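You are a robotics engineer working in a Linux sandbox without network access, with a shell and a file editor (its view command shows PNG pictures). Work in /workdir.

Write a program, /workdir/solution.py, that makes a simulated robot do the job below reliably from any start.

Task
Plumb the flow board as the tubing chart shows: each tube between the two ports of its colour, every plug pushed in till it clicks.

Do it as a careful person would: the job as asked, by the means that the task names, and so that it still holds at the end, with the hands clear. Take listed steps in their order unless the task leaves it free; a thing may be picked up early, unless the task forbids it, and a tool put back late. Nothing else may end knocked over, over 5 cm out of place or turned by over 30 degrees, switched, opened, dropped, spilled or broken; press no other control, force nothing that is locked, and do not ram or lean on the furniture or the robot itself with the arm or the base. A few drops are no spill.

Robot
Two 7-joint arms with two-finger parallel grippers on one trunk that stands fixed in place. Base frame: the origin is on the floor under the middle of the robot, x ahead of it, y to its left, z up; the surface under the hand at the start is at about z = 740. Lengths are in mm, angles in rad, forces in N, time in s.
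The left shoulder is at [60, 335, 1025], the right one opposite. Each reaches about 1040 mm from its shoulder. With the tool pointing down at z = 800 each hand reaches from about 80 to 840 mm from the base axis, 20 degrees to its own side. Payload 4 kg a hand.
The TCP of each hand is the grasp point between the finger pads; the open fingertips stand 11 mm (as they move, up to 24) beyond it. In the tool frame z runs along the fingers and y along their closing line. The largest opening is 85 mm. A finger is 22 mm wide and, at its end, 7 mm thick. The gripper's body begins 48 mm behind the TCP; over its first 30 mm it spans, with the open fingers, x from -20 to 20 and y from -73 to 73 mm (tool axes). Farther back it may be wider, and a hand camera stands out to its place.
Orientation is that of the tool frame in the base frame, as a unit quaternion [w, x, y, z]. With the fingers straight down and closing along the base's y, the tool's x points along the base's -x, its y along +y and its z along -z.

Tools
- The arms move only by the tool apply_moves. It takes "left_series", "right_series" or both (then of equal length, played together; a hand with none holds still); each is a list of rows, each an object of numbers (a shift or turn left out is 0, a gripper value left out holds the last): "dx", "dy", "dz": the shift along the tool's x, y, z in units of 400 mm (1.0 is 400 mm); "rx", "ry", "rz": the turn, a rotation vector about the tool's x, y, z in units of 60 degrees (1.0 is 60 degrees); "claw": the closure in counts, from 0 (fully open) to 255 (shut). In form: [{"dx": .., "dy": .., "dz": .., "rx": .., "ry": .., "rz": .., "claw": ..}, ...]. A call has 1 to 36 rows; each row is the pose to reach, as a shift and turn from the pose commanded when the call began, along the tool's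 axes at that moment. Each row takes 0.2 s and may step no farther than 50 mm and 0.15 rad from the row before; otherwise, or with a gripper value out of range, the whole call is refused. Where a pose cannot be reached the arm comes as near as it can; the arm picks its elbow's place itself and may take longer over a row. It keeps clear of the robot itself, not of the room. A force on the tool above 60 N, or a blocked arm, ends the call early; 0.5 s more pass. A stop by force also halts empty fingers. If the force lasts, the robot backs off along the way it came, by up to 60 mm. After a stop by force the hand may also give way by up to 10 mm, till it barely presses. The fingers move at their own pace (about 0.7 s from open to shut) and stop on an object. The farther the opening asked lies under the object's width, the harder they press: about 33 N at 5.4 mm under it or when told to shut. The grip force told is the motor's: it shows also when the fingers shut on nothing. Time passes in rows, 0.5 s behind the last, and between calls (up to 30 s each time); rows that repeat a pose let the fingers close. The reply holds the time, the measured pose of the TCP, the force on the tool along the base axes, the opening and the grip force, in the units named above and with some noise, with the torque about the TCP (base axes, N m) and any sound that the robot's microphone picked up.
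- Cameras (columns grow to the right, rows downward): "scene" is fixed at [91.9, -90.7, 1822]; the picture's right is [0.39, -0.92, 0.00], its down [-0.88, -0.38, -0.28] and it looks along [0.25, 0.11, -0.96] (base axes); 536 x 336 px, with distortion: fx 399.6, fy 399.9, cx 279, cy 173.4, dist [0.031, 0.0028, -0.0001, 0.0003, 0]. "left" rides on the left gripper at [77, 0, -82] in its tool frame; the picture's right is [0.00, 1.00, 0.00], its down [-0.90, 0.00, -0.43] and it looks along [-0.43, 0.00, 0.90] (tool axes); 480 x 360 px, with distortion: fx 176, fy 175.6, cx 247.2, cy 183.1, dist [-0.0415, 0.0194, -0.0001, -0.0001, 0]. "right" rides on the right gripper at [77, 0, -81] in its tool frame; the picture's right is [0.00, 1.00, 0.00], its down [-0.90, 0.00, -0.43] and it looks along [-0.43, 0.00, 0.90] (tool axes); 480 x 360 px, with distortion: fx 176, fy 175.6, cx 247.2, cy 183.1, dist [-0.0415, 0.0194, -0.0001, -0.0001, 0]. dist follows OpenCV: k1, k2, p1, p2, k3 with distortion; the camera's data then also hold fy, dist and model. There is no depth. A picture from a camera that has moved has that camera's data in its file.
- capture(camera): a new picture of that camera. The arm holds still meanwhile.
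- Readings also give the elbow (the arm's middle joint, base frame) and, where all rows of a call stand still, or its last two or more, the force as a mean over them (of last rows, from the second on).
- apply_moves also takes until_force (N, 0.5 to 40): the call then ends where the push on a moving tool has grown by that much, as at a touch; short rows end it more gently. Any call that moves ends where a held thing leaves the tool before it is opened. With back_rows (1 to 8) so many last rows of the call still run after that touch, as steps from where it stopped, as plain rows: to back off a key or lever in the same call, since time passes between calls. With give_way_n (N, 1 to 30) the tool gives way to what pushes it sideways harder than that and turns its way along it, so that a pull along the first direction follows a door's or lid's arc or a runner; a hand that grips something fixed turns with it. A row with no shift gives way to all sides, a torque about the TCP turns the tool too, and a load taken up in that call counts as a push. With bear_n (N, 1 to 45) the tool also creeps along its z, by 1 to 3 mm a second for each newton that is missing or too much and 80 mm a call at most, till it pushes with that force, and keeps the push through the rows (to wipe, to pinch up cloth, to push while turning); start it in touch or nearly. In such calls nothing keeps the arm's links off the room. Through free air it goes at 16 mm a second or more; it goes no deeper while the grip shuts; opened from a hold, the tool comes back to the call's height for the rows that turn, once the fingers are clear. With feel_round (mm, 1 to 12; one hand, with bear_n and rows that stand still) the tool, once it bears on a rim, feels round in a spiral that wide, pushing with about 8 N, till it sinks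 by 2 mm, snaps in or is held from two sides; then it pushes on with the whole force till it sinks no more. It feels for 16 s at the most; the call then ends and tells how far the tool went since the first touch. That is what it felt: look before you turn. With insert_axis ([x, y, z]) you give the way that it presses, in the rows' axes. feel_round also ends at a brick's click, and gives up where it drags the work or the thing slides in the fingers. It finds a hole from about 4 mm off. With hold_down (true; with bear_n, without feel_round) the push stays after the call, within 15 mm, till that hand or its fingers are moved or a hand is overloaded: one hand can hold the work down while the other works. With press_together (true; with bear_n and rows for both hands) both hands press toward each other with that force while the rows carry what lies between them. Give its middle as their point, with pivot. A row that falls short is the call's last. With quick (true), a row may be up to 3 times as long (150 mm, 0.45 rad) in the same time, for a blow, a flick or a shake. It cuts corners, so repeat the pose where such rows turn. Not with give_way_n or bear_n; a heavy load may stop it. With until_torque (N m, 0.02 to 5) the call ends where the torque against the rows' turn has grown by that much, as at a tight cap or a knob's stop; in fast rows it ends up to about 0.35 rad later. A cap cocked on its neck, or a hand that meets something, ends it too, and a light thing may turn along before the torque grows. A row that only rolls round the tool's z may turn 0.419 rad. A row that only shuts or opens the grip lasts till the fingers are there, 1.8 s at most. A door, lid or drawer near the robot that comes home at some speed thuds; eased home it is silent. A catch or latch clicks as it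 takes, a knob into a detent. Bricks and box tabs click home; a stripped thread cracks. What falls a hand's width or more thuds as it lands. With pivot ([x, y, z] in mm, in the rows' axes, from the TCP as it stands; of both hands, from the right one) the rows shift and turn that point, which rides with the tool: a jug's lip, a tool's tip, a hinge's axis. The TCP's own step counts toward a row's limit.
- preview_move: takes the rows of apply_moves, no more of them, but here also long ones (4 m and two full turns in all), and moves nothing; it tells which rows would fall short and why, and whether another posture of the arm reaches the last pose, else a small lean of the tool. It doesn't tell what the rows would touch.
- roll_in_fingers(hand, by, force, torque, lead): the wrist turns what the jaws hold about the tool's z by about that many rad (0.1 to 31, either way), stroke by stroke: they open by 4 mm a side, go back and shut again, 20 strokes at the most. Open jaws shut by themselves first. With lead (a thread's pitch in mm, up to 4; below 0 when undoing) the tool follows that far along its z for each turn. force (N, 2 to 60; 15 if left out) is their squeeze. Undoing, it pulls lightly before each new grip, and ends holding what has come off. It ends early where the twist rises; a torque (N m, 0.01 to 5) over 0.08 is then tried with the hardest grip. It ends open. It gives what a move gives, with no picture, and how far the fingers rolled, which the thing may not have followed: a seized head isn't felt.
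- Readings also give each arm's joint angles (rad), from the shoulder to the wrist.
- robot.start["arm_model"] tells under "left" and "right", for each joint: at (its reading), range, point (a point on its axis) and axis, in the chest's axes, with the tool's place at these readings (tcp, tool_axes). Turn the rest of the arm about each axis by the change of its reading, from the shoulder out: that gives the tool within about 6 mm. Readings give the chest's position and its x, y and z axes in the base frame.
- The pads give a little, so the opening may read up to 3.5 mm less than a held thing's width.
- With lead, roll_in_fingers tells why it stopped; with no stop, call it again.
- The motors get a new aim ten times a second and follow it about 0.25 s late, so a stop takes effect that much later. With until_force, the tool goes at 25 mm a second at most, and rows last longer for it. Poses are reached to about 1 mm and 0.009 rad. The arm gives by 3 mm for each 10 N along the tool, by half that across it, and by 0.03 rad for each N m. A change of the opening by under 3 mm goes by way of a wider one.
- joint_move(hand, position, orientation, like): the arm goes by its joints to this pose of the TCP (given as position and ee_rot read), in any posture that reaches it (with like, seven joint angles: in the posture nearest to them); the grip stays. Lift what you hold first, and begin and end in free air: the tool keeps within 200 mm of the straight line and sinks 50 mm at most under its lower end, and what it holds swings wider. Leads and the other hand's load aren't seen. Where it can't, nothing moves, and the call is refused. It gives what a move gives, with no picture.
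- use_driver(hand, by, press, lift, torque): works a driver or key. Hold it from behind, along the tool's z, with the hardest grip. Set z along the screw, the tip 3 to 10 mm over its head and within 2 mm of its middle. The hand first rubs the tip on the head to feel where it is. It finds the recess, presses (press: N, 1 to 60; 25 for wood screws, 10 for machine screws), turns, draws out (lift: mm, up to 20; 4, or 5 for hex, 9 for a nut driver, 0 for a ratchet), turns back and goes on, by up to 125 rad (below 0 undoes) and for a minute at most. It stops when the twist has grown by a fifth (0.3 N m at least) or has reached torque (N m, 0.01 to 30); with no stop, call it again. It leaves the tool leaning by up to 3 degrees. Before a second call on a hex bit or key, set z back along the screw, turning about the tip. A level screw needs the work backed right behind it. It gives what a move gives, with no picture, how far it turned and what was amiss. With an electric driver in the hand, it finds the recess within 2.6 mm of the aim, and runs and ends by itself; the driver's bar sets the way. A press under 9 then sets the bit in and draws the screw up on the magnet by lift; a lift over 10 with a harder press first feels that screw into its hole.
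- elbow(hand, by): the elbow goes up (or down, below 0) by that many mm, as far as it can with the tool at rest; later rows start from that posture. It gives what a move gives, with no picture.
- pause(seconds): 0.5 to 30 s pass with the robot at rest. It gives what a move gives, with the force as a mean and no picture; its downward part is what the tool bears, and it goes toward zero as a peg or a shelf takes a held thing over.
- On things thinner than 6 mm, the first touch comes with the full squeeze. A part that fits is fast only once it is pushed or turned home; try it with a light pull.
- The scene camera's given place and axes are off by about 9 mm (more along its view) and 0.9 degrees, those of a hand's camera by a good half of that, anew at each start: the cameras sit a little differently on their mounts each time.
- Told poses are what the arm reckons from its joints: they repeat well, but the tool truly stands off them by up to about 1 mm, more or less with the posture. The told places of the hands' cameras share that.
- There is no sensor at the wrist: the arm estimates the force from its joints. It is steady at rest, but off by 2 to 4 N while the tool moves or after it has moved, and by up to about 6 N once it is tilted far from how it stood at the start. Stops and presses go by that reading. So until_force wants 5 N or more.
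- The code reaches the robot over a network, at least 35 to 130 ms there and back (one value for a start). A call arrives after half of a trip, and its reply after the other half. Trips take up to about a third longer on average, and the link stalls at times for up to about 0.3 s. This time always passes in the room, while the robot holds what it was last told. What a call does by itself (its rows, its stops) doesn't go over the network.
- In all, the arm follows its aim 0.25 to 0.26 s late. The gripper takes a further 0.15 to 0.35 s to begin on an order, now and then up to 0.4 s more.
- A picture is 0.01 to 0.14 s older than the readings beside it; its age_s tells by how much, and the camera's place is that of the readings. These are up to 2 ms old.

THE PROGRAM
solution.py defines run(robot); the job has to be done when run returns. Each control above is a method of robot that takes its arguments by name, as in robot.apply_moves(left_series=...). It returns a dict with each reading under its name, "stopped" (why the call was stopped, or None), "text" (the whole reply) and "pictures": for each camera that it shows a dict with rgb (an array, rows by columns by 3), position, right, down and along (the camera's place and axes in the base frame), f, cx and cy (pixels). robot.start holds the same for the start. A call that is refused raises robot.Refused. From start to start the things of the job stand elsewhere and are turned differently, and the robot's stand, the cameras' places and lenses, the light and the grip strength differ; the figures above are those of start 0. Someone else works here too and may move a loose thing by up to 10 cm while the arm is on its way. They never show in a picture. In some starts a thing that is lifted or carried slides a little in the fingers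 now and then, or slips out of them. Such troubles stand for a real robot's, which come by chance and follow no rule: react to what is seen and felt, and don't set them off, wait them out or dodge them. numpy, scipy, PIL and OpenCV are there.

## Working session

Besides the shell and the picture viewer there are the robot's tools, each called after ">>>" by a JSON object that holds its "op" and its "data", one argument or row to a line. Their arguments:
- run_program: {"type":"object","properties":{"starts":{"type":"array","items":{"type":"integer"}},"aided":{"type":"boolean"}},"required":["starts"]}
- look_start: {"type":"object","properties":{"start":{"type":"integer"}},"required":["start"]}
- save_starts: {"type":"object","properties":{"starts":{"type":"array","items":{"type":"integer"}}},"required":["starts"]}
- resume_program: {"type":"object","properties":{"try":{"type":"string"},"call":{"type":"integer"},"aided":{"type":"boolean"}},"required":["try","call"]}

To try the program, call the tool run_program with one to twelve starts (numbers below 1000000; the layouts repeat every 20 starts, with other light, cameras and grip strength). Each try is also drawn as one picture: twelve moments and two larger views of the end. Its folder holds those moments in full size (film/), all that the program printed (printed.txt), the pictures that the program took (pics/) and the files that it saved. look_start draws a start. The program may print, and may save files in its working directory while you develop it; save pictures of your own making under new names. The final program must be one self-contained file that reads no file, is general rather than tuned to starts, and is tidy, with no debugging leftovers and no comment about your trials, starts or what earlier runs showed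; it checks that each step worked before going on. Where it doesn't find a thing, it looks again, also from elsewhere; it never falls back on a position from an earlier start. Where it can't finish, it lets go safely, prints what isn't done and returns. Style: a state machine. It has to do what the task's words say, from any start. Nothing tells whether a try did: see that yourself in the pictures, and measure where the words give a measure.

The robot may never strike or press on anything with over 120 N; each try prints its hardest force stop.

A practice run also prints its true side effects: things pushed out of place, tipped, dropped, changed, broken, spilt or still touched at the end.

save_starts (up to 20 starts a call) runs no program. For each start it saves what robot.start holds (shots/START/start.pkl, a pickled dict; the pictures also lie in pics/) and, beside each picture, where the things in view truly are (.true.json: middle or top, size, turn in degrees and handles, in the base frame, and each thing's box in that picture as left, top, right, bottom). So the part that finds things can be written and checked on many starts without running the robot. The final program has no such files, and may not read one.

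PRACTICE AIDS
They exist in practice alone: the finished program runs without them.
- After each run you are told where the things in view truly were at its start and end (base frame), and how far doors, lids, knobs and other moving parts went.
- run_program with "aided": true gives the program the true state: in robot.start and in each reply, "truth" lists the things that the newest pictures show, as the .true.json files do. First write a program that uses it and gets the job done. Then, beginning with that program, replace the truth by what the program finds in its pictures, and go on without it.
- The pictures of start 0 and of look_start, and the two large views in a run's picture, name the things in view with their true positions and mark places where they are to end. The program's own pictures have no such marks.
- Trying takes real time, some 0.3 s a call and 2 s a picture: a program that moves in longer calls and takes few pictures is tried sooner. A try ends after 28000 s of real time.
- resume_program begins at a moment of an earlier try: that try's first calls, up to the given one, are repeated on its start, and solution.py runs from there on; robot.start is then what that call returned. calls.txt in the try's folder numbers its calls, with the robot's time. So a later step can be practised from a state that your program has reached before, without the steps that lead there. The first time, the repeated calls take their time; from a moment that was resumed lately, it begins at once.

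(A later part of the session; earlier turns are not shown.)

```bash
cd /workdir && sed -n 1200,1492p solution.py
```

```text
        for seconds in (0.7, 2.2, 0.7, 4.2, 0.7, 6.2, 0.7, 8.2, 0.7):
            self.rig.call("pause", seconds=seconds)
            before, view = view, self.rig.look(hand)
            if not stirred(before, view, self.colour):
                break
        return view

    def sight_hanging(self, hand, place):
        """The plug that hangs near a place, and the two views that show it."""
        for *headings, above in ((55, 105, 25), (40, 88, 55), (70, 115, 5)):
            first, second = (pose(place + 70 * level(heading) + above * UP, heading, CATCH_SLANT, CATCH_POINT)
                             for heading in hand.side * np.array(headings))
            self.rig.move({hand: shifted(first, hand.side * 70 * LEFT)}, {hand: first}, widths={hand: OPEN}, hold=3)
            views = [self.wait_till_still(hand)]
            self.rig.move({hand: second}, hold=1)
            views.append(self.rig.look(hand))
            if not self.rig.other(hand).plug:
                raise Setback("the tube slipped from the hand that held it up")
            plug = find_hanging(views, self.colour, place)
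            if plug and plug.score > 0.36 and plug.distance(place) < 60:
                return plug, views
            if plug and plug.score > 0.3:
                place = plug.middle
        raise Setback("the hanging plug isn't to be seen")

    def catch(self):
        rig = self.rig
        holder = next(hand for hand in self.hands if hand.plug)
        hand, high = rig.other(holder), self.hanging_pose(holder)
        if holder.twisted and holder.position[2] > CATCH_Z:
            raised = pose(np.append(holder.position[:2], RAISED_Z), np.clip(holder.heading, -90, 90))
            with contextlib.suppress(Setback):
                rig.straighten(holder, holder.eased(raised))
        aside = np.clip(holder.position[1] - high[1], -220, 220)
        detour = [{holder: holder.eased(shifted(high, aside * LEFT))}] if abs(aside) > 60 else []
        rig.move(*detour, {holder: high}, step=CARRY_STEP)
        place = self.catch_place(holder)
        for heading in hand.side * np.array([85, 50, 105]):
            plug, views = self.sight_hanging(hand, place)
            goal = catch_pose(plug, heading)
            outside = shifted(goal, 40 * level(heading))
            rig.move({hand: outside}, {hand: goal}, widths={hand: 45}, step=20, hold=1)
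            views.append(rig.look(hand))
            now = fit_plug(views[2:], self.colour, plug, SHIFTED)
            across = np.linalg.norm(np.cross(now.middle - plug.middle, unit(plug.middle - views[2].position)))
            if now.score > 0.45 and across < 3 and now.distance(plug.middle) < 9:
                break
            rig.move({hand: outside})
            place = plug.middle
        else:
            raise Setback("the hanging plug doesn't stay between the fingers")
        rig.grip(hand, 26)
        rig.take(hand, sharpen_plug(views, plug, FREE))
        self.hang_z = plug.middle[2]
        if not hand.ready:
            raise Setback(f"the plug sits askew in the {hand.name} hand")
        return self.next_for_tube()

    def swap(self):
        """The hand with the better hold goes up, and the other lets its plug hang."""
        rig = self.rig
        giver, keeper = sorted(self.hands, key=lambda hand: (hand.ready, hand.on_plug, -hand.position[2]))
        low = np.append(self.catch_place(keeper)[:2], max(self.hang_z, CATCH_Z) + 60) + giver.side * 55 * LEFT
        lean = np.copysign(35, giver.slant)
        rig.move({keeper: self.hanging_pose(keeper), giver: pose(low, giver.heading, lean, giver.plug.middle)},
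                 step=PAIR_STEP)
        rig.grip(giver, 50)
        away = shifted(giver.pose, -50 * giver.axes[:, 2])
        rig.move({giver: away}, {giver: shifted(away, giver.side * 90 * LEFT)}, step=CARRY_STEP)
        return self.next_for_tube()

    # -- plugging in

    def port_of(self, hand):
        """The port of the tube in work that lies on this hand's side."""
        return sorted(self.routes[self.colour], key=PORTS.get)[self.hands.index(hand)]

    def plug_in(self):
        """The right hand goes first, so that the left one tips the loop away from the free ports."""
        rig = self.rig
        hand = [hand for hand in self.hands if hand.ready][-1]
        name = self.port_of(hand)
        port = port_place(hand.board, name)
        self.come_down(hand, port)
        if not (self.sight_ports(hand, port) or self.board_sought):
            return State.SEEK_BOARD
        port, self.board_sought = port_place(hand.board, name), False
        if self.pushes[name]:
            self.sweep(hand, port, hand.heading + (130, 180, 230, 0)[self.pushes[name] % 4])
        self.pushes[name] += 1
        snaps = rig.heard["snap"]
        try:
            self.push_home(hand, port, 5 if self.pushes[name] % 2 else 9, snaps)
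        finally:
            if rig.heard["snap"] > snaps:
                self.seated.add(name)
        if name not in self.seated:
            rig.nudge(hand, 40 * UP, step=10)
            hand.ready = self.pushes[name] % 2 == 1
            raise Setback(f"the plug didn't click in the port '{name}'")
        self.withdraw(hand, swerve=self.beside_loops(hand))
        return self.next_for_tube()

    def come_down(self, hand, port):
        """Bring the held plug to just above a port; a hand with the tube's other end follows."""
        followers = [other for other in self.hands if other.ready and other is not hand]
        top = 150 if followers and np.linalg.norm(hand.tip - port) > 60 else 70
        way = [(0, top), (0, 25)]
        if any(np.linalg.norm((middle - LOOP_LEAN * AHEAD - port)[:2]) < 40 for middle in self.loop_middles()):
            # From beyond the port, the loop that leans over it goes under the sloping fingers, not under their tips.
            way = [(60, top), (60, 25), (0, 25)]
        self.rig.move(*({hand: port_pose(hand, port + height * UP - hand.side * beyond * LEFT),
                         **{other: port_pose(other, port + (height + 50) * UP + other.side * 165 * LEFT)
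                            for other in followers}}
                        for beyond, height in way), step=PAIR_STEP, hold=1)

    def beside_loops(self, hand):
        """Whether the hand's way back leads along loops, all on the near side, that a knuckle could catch."""
        loops = np.reshape(self.loop_middles(), (-1, 3)) - hand.position
        return np.any(loops @ level(hand.heading) > 0) and np.all(loops @ AHEAD < -20)

    def plugs_in_view(self, hand, view):
        """The ports in which a view shows the plug that was seated there."""
        return {name for colour, names in self.routes.items() for name in self.seated.intersection(names)
                if shows_plug(view, colour, seated_plug(hand.board, name))}

    def sight_ports(self, hand, port):
        """Whether the hand sees a free port or seated plugs; its frame of the board follows the free ports."""
        view = self.rig.look(hand)
        rings = {name: place for name, place in find_rings(view, hand.board, reach=20).items()
                 if name not in self.seated and np.linalg.norm(place - port) < 115}
        if rings and min(np.linalg.norm(place - port_place(hand.board, name)) for name, place in rings.items()) > 1.8:
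            hand.board = aligned(hand.board, rings)
        return bool(rings) or len(self.plugs_in_view(hand, view)) >= 2

    def sweep(self, hand, port, heading):
        """Brush aside, with the plug's tip, any tube that lies over the port."""
        way = ((-16, 25), (-16, 3), (22, 3), (0, 8))
        self.rig.move(*({hand: port_pose(hand, port + out * level(heading) + up * UP)} for out, up in way),
                      step=8, touching=True, until_force=12)

    def push_home(self, hand, port, search, snaps):
        """Push the plug in; if there is no new click, feel round for the hole as far as `search`."""
        rig = self.rig
        above = {hand: port_pose(hand, port + 3 * UP)}
        for _ in range(2):
            rig.move(above, step=5, hold=1, touching=True, until_force=12)
        self.press(hand, port, GENTLE, snaps)
        if rig.heard["snap"] == snaps:
            rig.move({hand: port_pose(hand, port + (max(hand.tip[2] - port[2], 0) + 3) * UP)}, touching=True)
            rig.nudge(hand, 0 * UP, hold=3, bear_n=12, feel_round=search, insert_axis=hand.plug.axis.tolist())
            self.press(hand, port, FIRM, snaps)

    def press(self, hand, port, limit, snaps):
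        """Push down till the plug doesn't yield: firmly once its tip is in, lightly after the click."""
        rig, aim = self.rig, hand.position[2]
        while hand.position[2] - aim <= limit and port[2] - hand.tip[2] < 18:
            rig.nudge(hand, -3.5 * UP, step=2)
            aim -= 3.5
            if rig.heard["snap"] > snaps:
                limit = LIGHT
            elif port[2] - hand.tip[2] > 2.5:
                limit = FIRM
        rig.nudge(hand, max(hand.position[2] - aim - 1, 0) * UP)

    @property
    def popped(self):
        """Whether a plug that counts as seated has been heard to pop, with nothing done about it yet."""
        heard = self.rig.heard
        return len(self.seated) > heard["snap"] - heard["pop"] and heard["pop"] > self.pops_answered

    def check(self):
        """See that every plug still stands in its port."""
        unseen = set(self.seated)
        for views in self.overviews():
            for hand, view in views.items():
                unseen -= self.plugs_in_view(hand, view)
            if not unseen:
                return State.PRESS_AGAIN if self.popped else State.CHOOSE_TUBE if self.waiting else State.FINISH
        print(f"check: no plug is to be seen in {', '.join(sorted(unseen))}")
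        self.seated -= unseen
        self.setbacks.update({colour: 3 for colour, names in self.routes.items() if unseen.intersection(names)})
        return State.CHOOSE_TUBE

    # -- when something has gone wrong

    def recover(self):
        """Get the empty hands clear, and start afresh where a step keeps failing."""
        if not self.routes:
            return State.FIND_BOARD if self.setbacks[None] < 3 else State.FINISH
        if self.setbacks[self.colour, State.CHECK] >= 3:
            return State.FINISH
        for hand in self.hands:
            if not hand.plug:
                self.withdraw(hand)
                if self.failed is State.RECOVER:
                    self.rig.straighten(hand, self.parking(hand))
                self.park(hand)
        if not any(hand.plug for hand in self.hands):
            return State.CHOOSE_TUBE
        repeated = (self.failed in (State.CATCH, State.SWAP, State.UNPLUG)
                    and self.setbacks[self.colour, self.failed] % 2 == 0)
        if repeated or self.setbacks[self.colour] >= SETBACKS_PER_TUBE:
            return State.PUT_DOWN
        return self.next_for_tube()

    def seek_board(self):
        """Look for the board from above: with the empty hand, or with both while they hold the tube."""
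        lookers = [hand for hand in self.hands if not hand.plug]
        if lookers:
            self.park(*lookers)
        else:
            lookers = self.hands
            self.rig.move({hand: shifted(hand.pose, 130 * UP) for hand in lookers},
                          {hand: self.parking(hand, 0, 90, heading=hand.side * 50) for hand in lookers},
                          step=PAIR_STEP, hold=1)
        self.follow_board([self.rig.look(hand) for hand in lookers])
        self.board_sought = True
        return State.PLUG_IN

    def take_seated(self, hand):
        """Take the plug in this hand's port; the fingers come down shut, so that no loop gets between them."""
        rig, plug = self.rig, seated_plug(hand.board, self.port_of(hand))
        heading = hand.side * (PORT_HEADING + (0, 25, -25)[self.setbacks[self.colour, State.UNPLUG] % 3])
        goal = catch_pose(plug, heading)
        outside = shifted(goal, 30 * level(heading) + 20 * UP)
        rig.move({hand: shifted(outside, 40 * level(heading) + 160 * UP)}, {hand: outside}, widths={hand: SHUT})
        rig.grip(hand, AJAR)
        for _ in range(2):
            rig.move({hand: goal}, step=5, touching=True, until_force=12)
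        rig.take(hand, plug)

    def unplug(self):
        """Draw the tube's seated plug out again, so that its other plug can be taken anew."""
        rig = self.rig
        hand = next(hand for hand in self.hands if self.port_of(hand) in self.seated)
        other, port = rig.other(hand), port_place(self.board, self.port_of(hand))
        if other.plug:
            rig.move({other: port_pose(other, port + 80 * UP + other.side * 160 * LEFT)}, step=PAIR_STEP)
        else:
            next(self.overviews())
        self.take_seated(hand)
        rig.nudge(hand, 20 * UP, step=4)
        self.seated.remove(self.port_of(hand))
        rig.move({holder: shifted(holder.pose, 130 * UP) for holder in self.hands if holder.plug}, step=PAIR_STEP)
        return self.next_for_tube()

    def press_again(self):
        """A plug has popped but still stands in its port: push on one after the other till it clicks."""
        for self.colour, hand in itertools.product(COLOURS, self.hands):
            if self.popped and self.port_of(hand) in self.seated:
                with contextlib.suppress(Setback):
                    self.take_seated(hand)
                    self.press(hand, port_place(hand.board, self.port_of(hand)), FIRM, self.rig.heard["snap"])
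                self.withdraw(hand, swerve=self.beside_loops(hand))
                self.park(hand)
        self.pops_answered = self.rig.heard["pop"]
        return State.CHECK

    def put_down(self):
        """Let go of the tube: where it is if one end is seated, else on the table beside the board."""
        rig = self.rig
        holders = sorted((hand for hand in self.hands if hand.plug), key=lambda hand: hand.position[2])
        for hand in holders:
            if hand is holders[-1] and not self.seated.intersection(self.routes[self.colour]):
                heading = np.copysign(90, hand.heading)
                way = ((PARK_ASIDE, RAISED_Z), (PARK_ASIDE, PARK_Z), (430, TABLE_Z + 50))
                rig.move({hand: hand.eased(shifted(hand.pose, max(RAISED_Z - hand.position[2], 0) * UP))},
                         *({hand: self.parking(hand, 0, aside, z, heading)} for aside, z in way), step=CARRY_STEP)
                self.missed.append(np.append(hand.position[:2], TABLE_Z))
            self.withdraw(hand)
            self.park(hand)
        return State.CHOOSE_TUBE

    def finish(self):
        for hand in self.hands if self.board else ():
            try:
                if hand.plug:
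                    self.rig.nudge(hand, min(TABLE_Z + 100 - hand.position[2], 0) * UP, until_force=SNAG_FORCES[0])
                self.withdraw(hand)
                self.park(hand)
            except Setback as setback:
                print(f"finish: {setback}")
        undone = [colour for colour in COLOURS if not self.plumbed(colour)]
        print(f"Not plumbed: {', '.join(undone)}." if undone else "All tubes are plumbed as the chart shows.")
        return State.DONE


def run(robot):
    job = Job(robot)
    state = State.FIND_BOARD
    while state is not State.DONE:
        state = job.step(state)
```

```bash
cd /workdir && cat dev/ends.py; ls runs/062_start440; cat runs/062_start440/log.txt | cut -c1-200 | tail -80; python dev/ends.py 062
```

```text
exec(open('dev/tv.py').read())
import os
def pv(f):
    j=json.load(open(f[:-4]+'.json')); p={k:(np.array(v) if isinstance(v,list) else v) for k,v in j.items()}; p['rgb']=cv2.imread(f)[...,::-1].copy(); p.setdefault('f',p.get('fx')); return View(p)
ims=[]
for r in sorted(glob.glob(f'runs/{sys.argv[1]}_*')):
    L=sorted(glob.glob(r+'/pics/*_left.png')); R=sorted(glob.glob(r+'/pics/*_right.png'))
    vs=[pv(L[-1]),pv(R[-1])]
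    b,q=find_pattern(vs[:1],False,lattice(np.arange(280,541,20),np.arange(-160,121,20),np.arange(-105,-74,10)))
    c=pv(L[8]); x,y,_=b.origin
    ch,q2=find_pattern([c],True,lattice(x+np.arange(110,360,20),y+np.arange(-300,301,20),np.arange(-126,-53,12)))
    uv=lattice(np.arange(115,-115,-1.3),np.arange(-190,190,1.3))[:,::-1].reshape(177,-1,2)
    a=c.sample(c.rgb,ch.to_base(on_chart(uv))); e=vs[0].sample(vs[0].rgb,b.to_base(np.dstack([uv,50+0*uv[...,0]])))
    im=np.vstack([np.clip(z*190/np.percentile(z,80),0,255) for z in(a,e)]).astype(np.uint8)[...,::-1].copy()
    cv2.putText(im,r[9:],(4,170),0,0.5,(0,0,255)); ims.append(im)
sheet('a',ims,5)
c001_scene.pkl
c002_left.pkl
c003_right.pkl
c008_left.pkl
c010_left.pkl
c012_left.pkl
c014_left.pkl
c016_left.pkl
c018_left.pkl
c022_right.pkl
c024_right.pkl
c026_right.pkl
c028_right.pkl
c030_right.pkl
c032_right.pkl
c035_left.pkl
c039_left.pkl
c040_right.pkl
c042_left.pkl
c045_left.pkl
c050_left.pkl
c053_right.pkl
c055_right.pkl
c057_right.pkl
c059_right.pkl
c061_right.pkl
c063_right.pkl
c066_right.pkl
c069_right.pkl
c082_left.pkl
c096_left.pkl
c097_right.pkl
c099_left.pkl
c103_left.pkl
c108_left.pkl
c112_right.pkl
c114_right.pkl
c116_right.pkl
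c118_right.pkl
c120_right.pkl
c123_right.pkl
c126_right.pkl
c139_left.pkl
c153_left.pkl
c154_right.pkl
c156_right.pkl
c159_right.pkl
c164_right.pkl
c167_left.pkl
c169_left.pkl
c171_left.pkl
c173_left.pkl
c175_left.pkl
c178_left.pkl
c181_right.pkl
c194_left.pkl
c208_left.pkl
c209_right.pkl
c211_right.pkl
c214_right.pkl
c219_right.pkl
c222_left.pkl
c224_left.pkl
c226_left.pkl
c228_left.pkl
c231_left.pkl
c234_right.pkl
c247_left.pkl
c257_left.pkl
c269_left.pkl
c270_right.pkl
c272_right.pkl
c276_right.pkl
c281_right.pkl
c285_left.pkl
c287_left.pkl
c289_left.pkl
c291_left.pkl
c293_left.pkl
c296_left.pkl
c300_right.pkl
c313_left.pkl
c327_left.pkl
c328_right.pkl
calls.txt
film
film.png
log.txt
pics
printed.txt
snaps.pkl
solution.py
282 t515.7 r1091 moves | R [414.4, -274.3, 1208.0] h-23 r0 l10 F[-1, 0, 0] w13.7 g42 q[0.1, 0.2, -0.0, 1.1, -0.1, 2.0, -0.5]  
283 t519.9 r1101 moves | R [404.6, -99.2, 1262.9] h-90 r0 l15 F[0, -1, 0] w13.7 g42 q[0.4, 0.2, -0.0, 0.9, -0.2, 1.9, -2.1]  
284 t523.4 r1109 moves | L [451.4, 15.4, 1017.3] h55 r0 l40 F[1, 0, 0] w85.1 g0 q[0.4, 0.6, 0.2, 1.4, -0.8, 1.5, -1.0]  
285 t523.4 r1110 capture c285_left
286 t524.7 r1114 pause {'seconds': 0.7} 
287 t524.7 r1115 capture c287_left
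   # stirred 289
288 t527.6 r1118 pause {'seconds': 2.2} 
289 t527.6 r1120 capture c289_left
   # stirred 0
290 t529.8 r1124 moves | L [384.0, 27.2, 1017.5] h105 r0 l40 F[1, 2, 0] w85.1 g0 q[0.6, 0.1, 0.3, 2.1, -1.0, 0.7, -1.5]  
291 t529.8 r1125 capture c291_left
   # hanging Plug(middle=array([396.39, -56.37, 968.86]), axis=array([-0.02, -0.08, -1.  ]), score=np.float64(0.7280358316530167)) [405. -50. 975.]
292 t534.5 r1134 moves | L [398.1, -45.2, 986.7] h85 r1 l44 F[1, 0, 0] w45.2 g0 q[0.6, 0.4, 0.2, 1.9, -1.1, 0.9, -1.2]  
293 t534.5 r1135 capture c293_left
   # now Plug(middle=array([396.39, -56.37, 968.86]), axis=array([-0.02, -0.08, -1.  ]), score=np.float64(0.7280358316530167)) Plug(middle=array([396.32, -56.9 , 968.45]), axis=array([-0.02, -0.07, -1
294 t535.9 r1137 moves | L [398.0, -45.0, 986.7] h85 r1 l44 F[1, 0, 0] w25.8 g0 q[0.6, 0.4, 0.2, 1.9, -1.1, 0.9, -1.2]  
295 t537.1 r1139 moves | L [398.0, -45.0, 986.7] h85 r1 l44 F[1, 0, 1] w14.1 g42 q[0.6, 0.4, 0.2, 1.9, -1.1, 0.9, -1.2]  
   # held Plug(middle=array([ 4.32, -0.  , 20.94]), axis=array([0.64, 0.  , 0.77]), score=0.0) True
296 t537.1 r1140 capture c296_left
   # 176.0
== PLUG_IN red after call 296
297 t542.1 r1154 moves | L [335.3, 173.2, 1010.3] h76 r0 l42 F[1, -2, 1] w14.1 g41 q[0.2, 0.2, 0.4, 2.0, -0.7, 1.4, -0.8] | R [339.3, 68.8, 1076.5] h-77 r-0 l33 F[-1, -3, 0] w13.7 g42 q[0.5, 0.2, -0.2
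298 t547.1 r1173 moves | L [303.0, 292.6, 901.1] h70 r-0 l40 F[2, -1, 0] w14.1 g42 q[-0.1, 0.5, 0.5, 2.2, -0.6, 1.3, -0.2] | R [302.9, 145.8, 849.9] h-70 r0 l42 F[0, -2, -2] w13.7 g42 q[0.4, 0.7, -0.5
299 t549.0 r1183 moves | L [300.7, 292.2, 899.7] h70 r-0 l40 F[2, -1, 0] w14.1 g42 q[-0.1, 0.5, 0.5, 2.2, -0.6, 1.3, -0.2] | R [304.8, 101.2, 849.1] h-70 r-0 l42 F[0, -1, 0] w13.7 g42 q[0.3, 0.7, -0.5
300 t549.0 r1185 capture c300_right
   # rings {'pump': array([0.06, 0.94, 0.  ]), 'injector 1': array([0.08, 0.67, 0.  ])}
301 t550.9 r1193 moves | R [303.1, 101.1, 826.0] h-70 r0 l42 F[1, -2, 0] w13.7 g42 q[0.2, 0.8, -0.6, 2.0, -1.0, 0.3, -0.9] {'until_force': 12} 
302 t551.8 r1198 moves | R [303.5, 101.4, 826.2] h-70 r-0 l42 F[-1, -2, -1] w13.7 g42 q[0.2, 0.8, -0.6, 2.0, -1.0, 0.3, -0.9] {'until_force': 12} 
   # above [-0.4   0.25  2.94]
303 t552.8 r1202 moves | R [303.5, 101.9, 823.2] h-70 r-0 l42 F[-1, -1, 1] w13.7 g42 q[0.2, 0.8, -0.6, 2.0, -1.1, 0.3, -0.8]  
   # press [-0.47  0.8  -0.02] 0.5
304 t553.8 r1207 moves | R [303.6, 101.8, 821.2] h-70 r-0 l43 F[0, -1, 4] w13.7 g42 q[0.2, 0.8, -0.6, 2.0, -1.1, 0.3, -0.8]  
   # press [-0.39  0.8  -1.98] 2.0
305 t554.7 r1212 moves | R [303.4, 102.1, 818.9] h-70 r0 l42 F[-1, -2, 7] w13.7 g41 q[0.2, 0.8, -0.6, 2.0, -1.1, 0.3, -0.8]  
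   # press [-0.46  1.01 -4.34] 3.199999999999932
306 t555.7 r1217 moves | R [303.4, 102.0, 817.5] h-70 r0 l43 F[-1, -3, 12] w13.7 g41 q[0.2, 0.8, -0.6, 2.0, -1.1, 0.3, -0.8]  
   # press [-0.49  1.02 -5.68] 5.2999999999999545
307 t556.7 r1221 moves | R [303.5, 102.1, 813.9] h-70 r0 l42 F[-2, -3, 11] w13.7 g42 q[0.2, 0.8, -0.6, 2.0, -1.1, 0.3, -0.8]  ['heard: snap']
   # press [-0.37  1.02 -9.33] 5.199999999999932
   # pushed [-0.37  1.02 -9.33] 1
308 t557.4 r1225 moves | R [303.4, 102.1, 814.0] h-70 r0 l42 F[-2, -1, 3] w13.7 g42 q[0.2, 0.8, -0.6, 2.0, -1.1, 0.3, -0.8]  
309 t559.4 r1236 moves | R [303.1, 102.3, 814.3] h-70 r0 l42 F[-1, -2, 1] w30.4 g0 q[0.2, 0.8, -0.6, 2.0, -1.1, 0.3, -0.8]  
310 t560.4 r1241 moves | R [313.3, 76.0, 842.7] h-70 r0 l42 F[0, -2, 0] w30.4 g0 q[0.2, 0.7, -0.5, 2.0, -1.0, 0.4, -0.9]  
311 t566.9 r1255 moves | R [326.6, -0.5, 968.6] h-70 r0 l42 F[1, -2, -1] w30.4 g0 q[0.1, 0.4, -0.4, 2.0, -0.8, 0.9, -1.1] {'until_force': 6} 
== PLUG_IN red after call 311
312 t571.3 r1268 moves | L [363.8, 189.2, 848.9] h70 r0 l40 F[2, -2, 2] w14.1 g42 q[0.1, 0.6, 0.3, 2.1, -0.9, 1.1, -0.4]  
313 t571.3 r1270 capture c313_left
   # rings {'pump': array([ 0.27, -0.01,  0.  ])}
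314 t573.1 r1277 moves | L [364.4, 189.5, 827.8] h70 r-0 l40 F[1, 0, 2] w14.1 g42 q[0.1, 0.7, 0.3, 2.1, -0.9, 1.1, -0.3] {'until_force': 12} 
315 t574.2 r1280 moves | L [366.0, 189.2, 827.9] h70 r-0 l40 F[0, 1, 1] w14.1 g42 q[0.1, 0.7, 0.3, 2.1, -0.9, 1.1, -0.3] {'until_force': 12} 
   # above [ 1.32 -0.22  3.31]
316 t575.3 r1283 moves | L [365.0, 189.5, 824.1] h70 r0 l40 F[-1, 0, 1] w14.1 g42 q[0.1, 0.7, 0.3, 2.1, -0.9, 1.1, -0.3]  
   # press [ 0.18  0.27 -0.52] -0.2999999999999545
317 t576.3 r1288 moves | L [364.6, 189.5, 821.9] h70 r-0 l40 F[-3, 1, 4] w14.1 g42 q[0.1, 0.7, 0.3, 2.1, -0.9, 1.0, -0.3]  
   # press [-0.01  0.41 -2.77] 1.0
318 t577.2 r1291 moves | L [364.6, 189.8, 819.5] h70 r-0 l40 F[-3, 1, 8] w14.1 g42 q[0.1, 0.7, 0.3, 2.1, -0.9, 1.0, -0.3]  
   # press [-0.1   0.55 -5.12] 2.1000000000000227
319 t578.2 r1295 moves | L [364.5, 189.8, 816.9] h70 r-0 l40 F[-4, 1, 9] w14.1 g42 q[0.1, 0.7, 0.3, 2.1, -0.9, 1.0, -0.3]  
   # press [-0.2   0.55 -7.72] 3.0
320 t579.1 r1299 moves | L [364.5, 189.5, 814.2] h70 r-0 l40 F[-4, 2, 14] w14.1 g41 q[0.1, 0.7, 0.3, 2.1, -0.9, 1.0, -0.3]  ['heard: snap']
   # press [ -0.15   0.18 -10.41] 3.800000000000068
   # pushed [ -0.15   0.18 -10.41] 1
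321 t579.9 r1301 moves | L [364.5, 189.5, 814.2] h70 r-0 l40 F[-2, 2, 5] w14.1 g42 q[0.1, 0.7, 0.3, 2.1, -0.9, 1.0, -0.3]  
322 t581.5 r1305 moves | L [364.6, 189.5, 814.2] h70 r-0 l40 F[0, 0, 2] w30.4 g0 q[0.1, 0.7, 0.3, 2.1, -0.9, 1.0, -0.3]  
323 t582.4 r1306 moves | L [374.3, 213.4, 844.4] h70 r-0 l40 F[0, 0, 1] w30.4 g0 q[0.0, 0.6, 0.3, 2.1, -0.8, 1.1, -0.3]  
324 t589.0 r1313 moves | L [385.8, 290.2, 970.0] h70 r-0 l40 F[0, -1, -1] w30.4 g0 q[-0.1, 0.4, 0.4, 1.8, -0.6, 1.5, -0.5] {'until_force': 6} 
== CHOOSE_TUBE red after call 324
== CHECK red after call 324
325 t592.0 r1316 moves | L [433.6, 328.9, 1070.0] h0 r-0 l0 F[0, 0, 1] w30.4 g0 q[0.2, 0.2, 0.2, 1.6, -0.0, 1.4, 0.0] | R [415.0, -222.0, 1070.2] h-0 r0 l-0 F[-1, 2, 0] w30.4 g0 q[-0.0, 0.2, -0.4, 1.6
326 t593.7 r1318 moves | L [433.8, 329.9, 1069.9] h-0 r-0 l-0 F[0, 0, 0] w85.1 g0 q[0.2, 0.2, 0.2, 1.6, -0.0, 1.4, 0.0] | R [415.7, -221.7, 1070.2] h-0 r-0 l0 F[-1, 0, 0] w85.1 g0 q[-0.0, 0.2, -0.4, 1
327 t593.7 r1319 capture c327_left
328 t593.7 r1320 capture c328_right
   # follow [332.12  39.97 740.  ] -89.31851767028027 0.569412802534541 0.9939268413811686 4.144267382869124
== FINISH red after call 328
329 t595.2 r1322 moves | L [433.8, 329.9, 1069.9] h-0 r-0 l-0 F[0, 1, 0] w85.1 g0 q[0.2, 0.2, 0.2, 1.6, -0.0, 1.4, 0.0]  
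330 t596.1 r1322 moves | L [433.0, 329.2, 1069.9] h-0 r0 l0 F[1, 2, 0] w85.1 g0 q[0.2, 0.2, 0.2, 1.6, -0.0, 1.4, 0.0]  
331 t596.9 r1323 moves | R [415.7, -221.7, 1070.1] h-0 r-0 l0 F[-2, 0, 1] w85.1 g0 q[-0.0, 0.2, -0.4, 1.6, 0.1, 1.4, -0.4]  
332 t597.8 r1324 moves | R [415.6, -221.7, 1070.2] h-0 r0 l-0 F[-1, 0, 0] w85.1 g0 q[-0.0, 0.2, -0.4, 1.6, 0.1, 1.4, -0.4]  
!! All tubes are plumbed as the chart shows.
```

View /workdir/v/a.png

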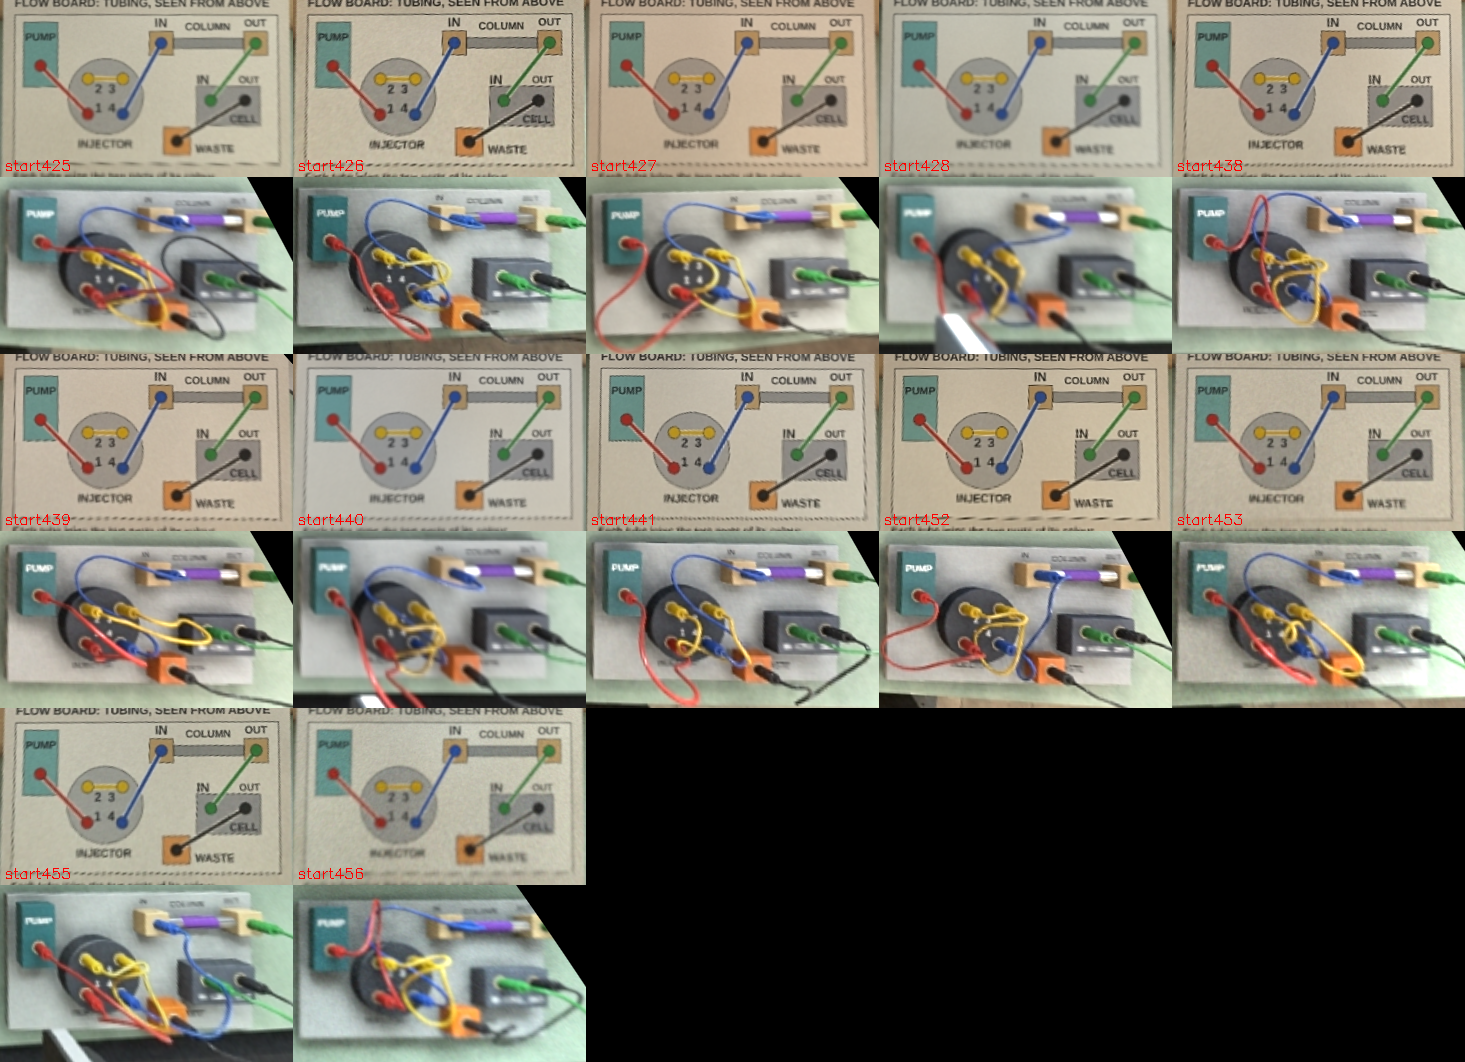

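```bash
cd /workdir && grep -nE "^==|pushed|heard|!!" runs/062_start440/log.txt | cut -c1-170; cat runs/062_start440/printed.txt | tail -30
```

```text
1:== FIND_BOARD None after call 0
7:== CALIBRATE None after call 4
39:== READ_CHART None after call 33
44:== CHOOSE_TUBE None after call 36
45:== PICK_UP black after call 36
75:== CATCH black after call 50
99:== PLUG_IN black after call 66
115:76 t130.4 r230 moves | R [317.8, -97.8, 813.6] h-70 r0 l41 F[0, -3, 14] w14.1 g42 q[0.1, 0.7, -0.1, 2.3, -1.1, 0.7, -0.3]  ['heard: snap']
117:   # pushed [-0.4   0.74 -9.95] 1
122:== PLUG_IN black after call 80
137:89 t151.8 r272 moves | L [268.4, 17.7, 813.9] h70 r-0 l42 F[0, 3, 11] w13.7 g42 q[0.4, 0.7, 0.1, 2.3, -1.5, 0.8, -0.2]  ['heard: snap']
139:   # pushed [  0.     0.47 -10.06] 1
144:== CHOOSE_TUBE black after call 93
145:== PICK_UP green after call 93
171:== CATCH green after call 108
193:== PLUG_IN green after call 123
209:133 t225.0 r413 moves | R [392.8, -113.3, 813.7] h-70 r-0 l41 F[0, -5, 12] w14.1 g42 q[0.1, 0.7, -0.0, 2.0, -0.9, 0.9, -0.5]  ['heard: snap']
211:   # pushed [-0.37  0.05 -9.69] 1
216:== PLUG_IN green after call 137
231:146 t246.6 r460 moves | L [321.4, -27.4, 813.4] h70 r0 l43 F[-1, 3, 15] w13.7 g42 q[0.5, 0.7, 0.1, 2.1, -1.4, 0.9, -0.4]  ['heard: snap']
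233:   # pushed [-0.11  0.08 -9.19] 1
238:== CHOOSE_TUBE green after call 150
239:== PICK_UP blue after call 150
264:== CATCH blue after call 164
285:== PLUG_IN blue after call 178
301:188 t321.9 r618 moves | R [396.4, 3.2, 813.2] h-69 r-0 l42 F[-3, -6, 11] w13.7 g42 q[0.3, 0.8, -0.0, 1.9, -1.1, 0.9, -0.6]  ['heard: snap']
303:   # pushed [-0.38 -0.16 -9.67] 1
308:== PLUG_IN blue after call 192
323:201 t347.0 r678 moves | L [300.4, 79.7, 813.4] h70 r-0 l39 F[0, -3, 14] w14.1 g42 q[0.3, 0.6, 0.2, 2.3, -1.2, 0.8, -0.2]  ['heard: snap']
325:   # pushed [ -0.68  -0.89 -10.55] 1
330:== CHOOSE_TUBE blue after call 205
331:== PICK_UP yellow after call 205
358:== CATCH yellow after call 219
376:== PLUG_IN yellow after call 231
392:241 t422.1 r866 moves | R [350.0, 54.7, 814.1] h-70 r-0 l42 F[-1, -4, 10] w13.7 g42 q[0.6, 0.8, 0.1, 2.0, -1.3, 0.8, -0.6]  ['heard: snap']
394:   # pushed [ 0.28 -0.39 -8.81] 1
399:== PLUG_IN yellow after call 245
418:   # pushed [-0.37 -0.24 -8.58] 0
429:262 t466.4 r1005 moves | L [346.9, 126.7, 814.5] h73 r0 l41 F[-4, 8, 32] w14.1 g42 q[0.2, 0.7, 0.3, 2.2, -1.1, 1.0, -0.3]  ['heard: snap']
431:   # pushed [-0.42 -0.32 -9.02] 1
436:== CHOOSE_TUBE yellow after call 266
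437:== PICK_UP red after call 266
468:== CATCH red after call 281
490:== PLUG_IN red after call 296
507:307 t556.7 r1221 moves | R [303.5, 102.1, 813.9] h-70 r0 l42 F[-2, -3, 11] w13.7 g42 q[0.2, 0.8, -0.6, 2.0, -1.1, 0.3, -0.8]  ['heard: snap']
509:   # pushed [-0.37  1.02 -9.33] 1
514:== PLUG_IN red after call 311
529:320 t579.1 r1299 moves | L [364.5, 189.5, 814.2] h70 r-0 l40 F[-4, 2, 14] w14.1 g41 q[0.1, 0.7, 0.3, 2.1, -0.9, 1.0, -0.3]  ['heard: snap']
531:   # pushed [ -0.15   0.18 -10.41] 1
536:== CHOOSE_TUBE red after call 324
537:== CHECK red after call 324
543:== FINISH red after call 328
548:!! All tubes are plumbed as the chart shows.
All tubes are plumbed as the chart shows.
```

```bash
cd /workdir && sed -n 399,436p runs/062_start440/log.txt | cut -c1-230; cat dev/zoom.py; python dev/zoom.py 062_start440:269:"injector_2" 062_start440:300:"injector_2" 062_start440:313:"injector_2" 062_start440:257:"injector_2" 062_start440:327:"injector_2"
```

```text
== PLUG_IN yellow after call 245
246 t435.9 r899 moves | L [347.7, 126.3, 849.0] h70 r-0 l40 F[0, -1, 1] w14.1 g42 q[0.3, 0.6, 0.3, 2.2, -1.0, 1.0, -0.4]  
247 t435.9 r900 capture c247_left
   # rings {'pump': array([ 0.38, -0.02,  0.  ]), 'injector 1': array([0.57, 0.25, 0.  ]), 'injector 2': array([0.14, 0.13, 0.  ])}
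248 t437.7 r907 moves | L [347.4, 126.3, 827.0] h70 r-0 l40 F[1, -1, 1] w14.1 g42 q[0.3, 0.7, 0.3, 2.2, -1.1, 1.0, -0.3] {'until_force': 12} 
249 t438.6 r910 moves | L [347.5, 126.4, 826.5] h70 r0 l40 F[2, -1, 1] w14.1 g42 q[0.3, 0.7, 0.3, 2.2, -1.1, 1.0, -0.3] {'until_force': 12} 
   # above [0.04 0.49 2.72]
250 t439.6 r913 moves | L [347.2, 125.9, 823.1] h70 r0 l40 F[1, 0, 1] w14.1 g42 q[0.3, 0.7, 0.3, 2.2, -1.1, 1.0, -0.3]  
   # press [-0.26 -0.01 -0.68] 0.10000000000002274
251 t440.6 r916 moves | L [347.0, 126.0, 821.0] h69 r0 l40 F[0, 0, 4] w14.1 g42 q[0.3, 0.7, 0.3, 2.2, -1.1, 1.0, -0.3]  
   # press [-0.53  0.03 -2.76] 1.5
252 t441.5 r920 moves | L [347.1, 126.0, 819.1] h69 r0 l40 F[-1, 0, 8] w14.1 g42 q[0.3, 0.7, 0.3, 2.2, -1.1, 1.0, -0.3]  
   # press [-0.43  0.03 -4.66] 3.1000000000000227
253 t442.5 r923 moves | L [347.2, 126.1, 816.6] h69 r0 l40 F[-1, 0, 11] w14.1 g42 q[0.3, 0.7, 0.3, 2.2, -1.1, 1.0, -0.3]  
   # press [-0.28  0.05 -7.15] 4.100000000000023
254 t443.4 r926 moves | L [347.1, 126.0, 815.4] h69 r0 l40 F[-2, 2, 17] w14.1 g41 q[0.2, 0.7, 0.3, 2.2, -1.1, 1.0, -0.3]  
   # press [-0.39 -0.16 -8.32] 6.399999999999977
255 t444.4 r929 moves | L [347.1, 126.1, 815.1] h69 r-0 l40 F[-2, 2, 23] w14.1 g42 q[0.2, 0.7, 0.3, 2.2, -1.1, 1.0, -0.3]  
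   # press [-0.37 -0.24 -8.58] 9.600000000000023
   # pushed [-0.37 -0.24 -8.58] 0
256 t445.2 r931 moves | L [347.1, 125.9, 815.4] h69 r0 l40 F[0, -1, 4] w14.1 g42 q[0.3, 0.7, 0.3, 2.2, -1.1, 1.0, -0.3]  
257 t445.2 r932 capture c257_left
   # 176.0
258 t446.0 r934 moves | L [346.8, 125.9, 825.5] h70 r0 l40 F[0, 0, 0] w14.1 g42 q[0.3, 0.7, 0.3, 2.2, -1.1, 1.0, -0.3]  
259 t463.6 r996 moves | L [346.9, 126.4, 815.7] h73 r1 l41 F[-2, 4, 7] w14.1 g42 q[0.2, 0.7, 0.3, 2.2, -1.1, 1.0, -0.3] {'bear_n': 12, 'feel_round': 5} ['the left tool went since the first touch: [0.1, 0.4, -4.0]']
   # felt [-0.59 -0.13 -7.93]
260 t464.5 r999 moves | L [346.9, 126.4, 815.3] h73 r1 l41 F[-2, 5, 15] w14.1 g41 q[0.2, 0.7, 0.3, 2.2, -1.1, 1.0, -0.3]  
   # press [-0.6  -0.23 -8.3 ] 3.099999999999909
261 t465.5 r1001 moves | L [347.0, 126.6, 814.7] h73 r1 l41 F[-3, 6, 22] w14.1 g42 q[0.2, 0.7, 0.3, 2.2, -1.1, 1.0, -0.3]  
   # press [-0.47 -0.22 -8.86] 6.0
262 t466.4 r1005 moves | L [346.9, 126.7, 814.5] h73 r0 l41 F[-4, 8, 32] w14.1 g42 q[0.2, 0.7, 0.3, 2.2, -1.1, 1.0, -0.3]  ['heard: snap']
   # press [-0.42 -0.32 -9.02] 9.299999999999955
   # pushed [-0.42 -0.32 -9.02] 1
263 t467.2 r1009 moves | L [346.9, 126.4, 814.7] h73 r0 l41 F[-1, 4, 11] w14.1 g42 q[0.2, 0.7, 0.3, 2.2, -1.1, 1.0, -0.3]  
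264 t469.2 r1014 moves | L [346.9, 126.5, 815.2] h73 r0 l41 F[2, 0, -1] w30.4 g0 q[0.2, 0.7, 0.3, 2.2, -1.1, 1.0, -0.3]  
265 t470.4 r1016 moves | L [355.9, 150.1, 840.7] h73 r0 l41 F[1, 0, 0] w30.4 g0 q[0.2, 0.6, 0.3, 2.2, -1.0, 1.0, -0.3]  
266 t477.1 r1021 moves | L [366.9, 227.8, 971.2] h73 r0 l41 F[2, 0, 0] w30.4 g0 q[0.1, 0.4, 0.4, 2.0, -0.7, 1.4, -0.6] {'until_force': 6} 
== CHOOSE_TUBE yellow after call 266
exec(open('dev/tv.py').read())
ims=[]
for a in sys.argv[1:]:
    run,n,name=a.split(':'); f=glob.glob(f'runs/{run}/c{int(n):03d}_*.pkl')[0]; v=pview(f)
    c=v.project(port_place(v.board,name.replace('_',' '))); sc=4; r=50
    M=np.array([[sc,0,(r-c[0])*sc],[0,sc,(r*1.1-c[1])*sc]])
    im=cv2.warpAffine(np.clip(v.rgb*170/np.percentile(v.rgb,80),0,255).astype(np.uint8)[...,::-1].copy(),M,(2*r*sc,2*r*sc),flags=cv2.INTER_CUBIC)[::-1,::-1].copy()
    cv2.putText(im,a,(4,14),0,0.45,(0,0,255)); ims.append(im)
sheet('a',ims,3)
```

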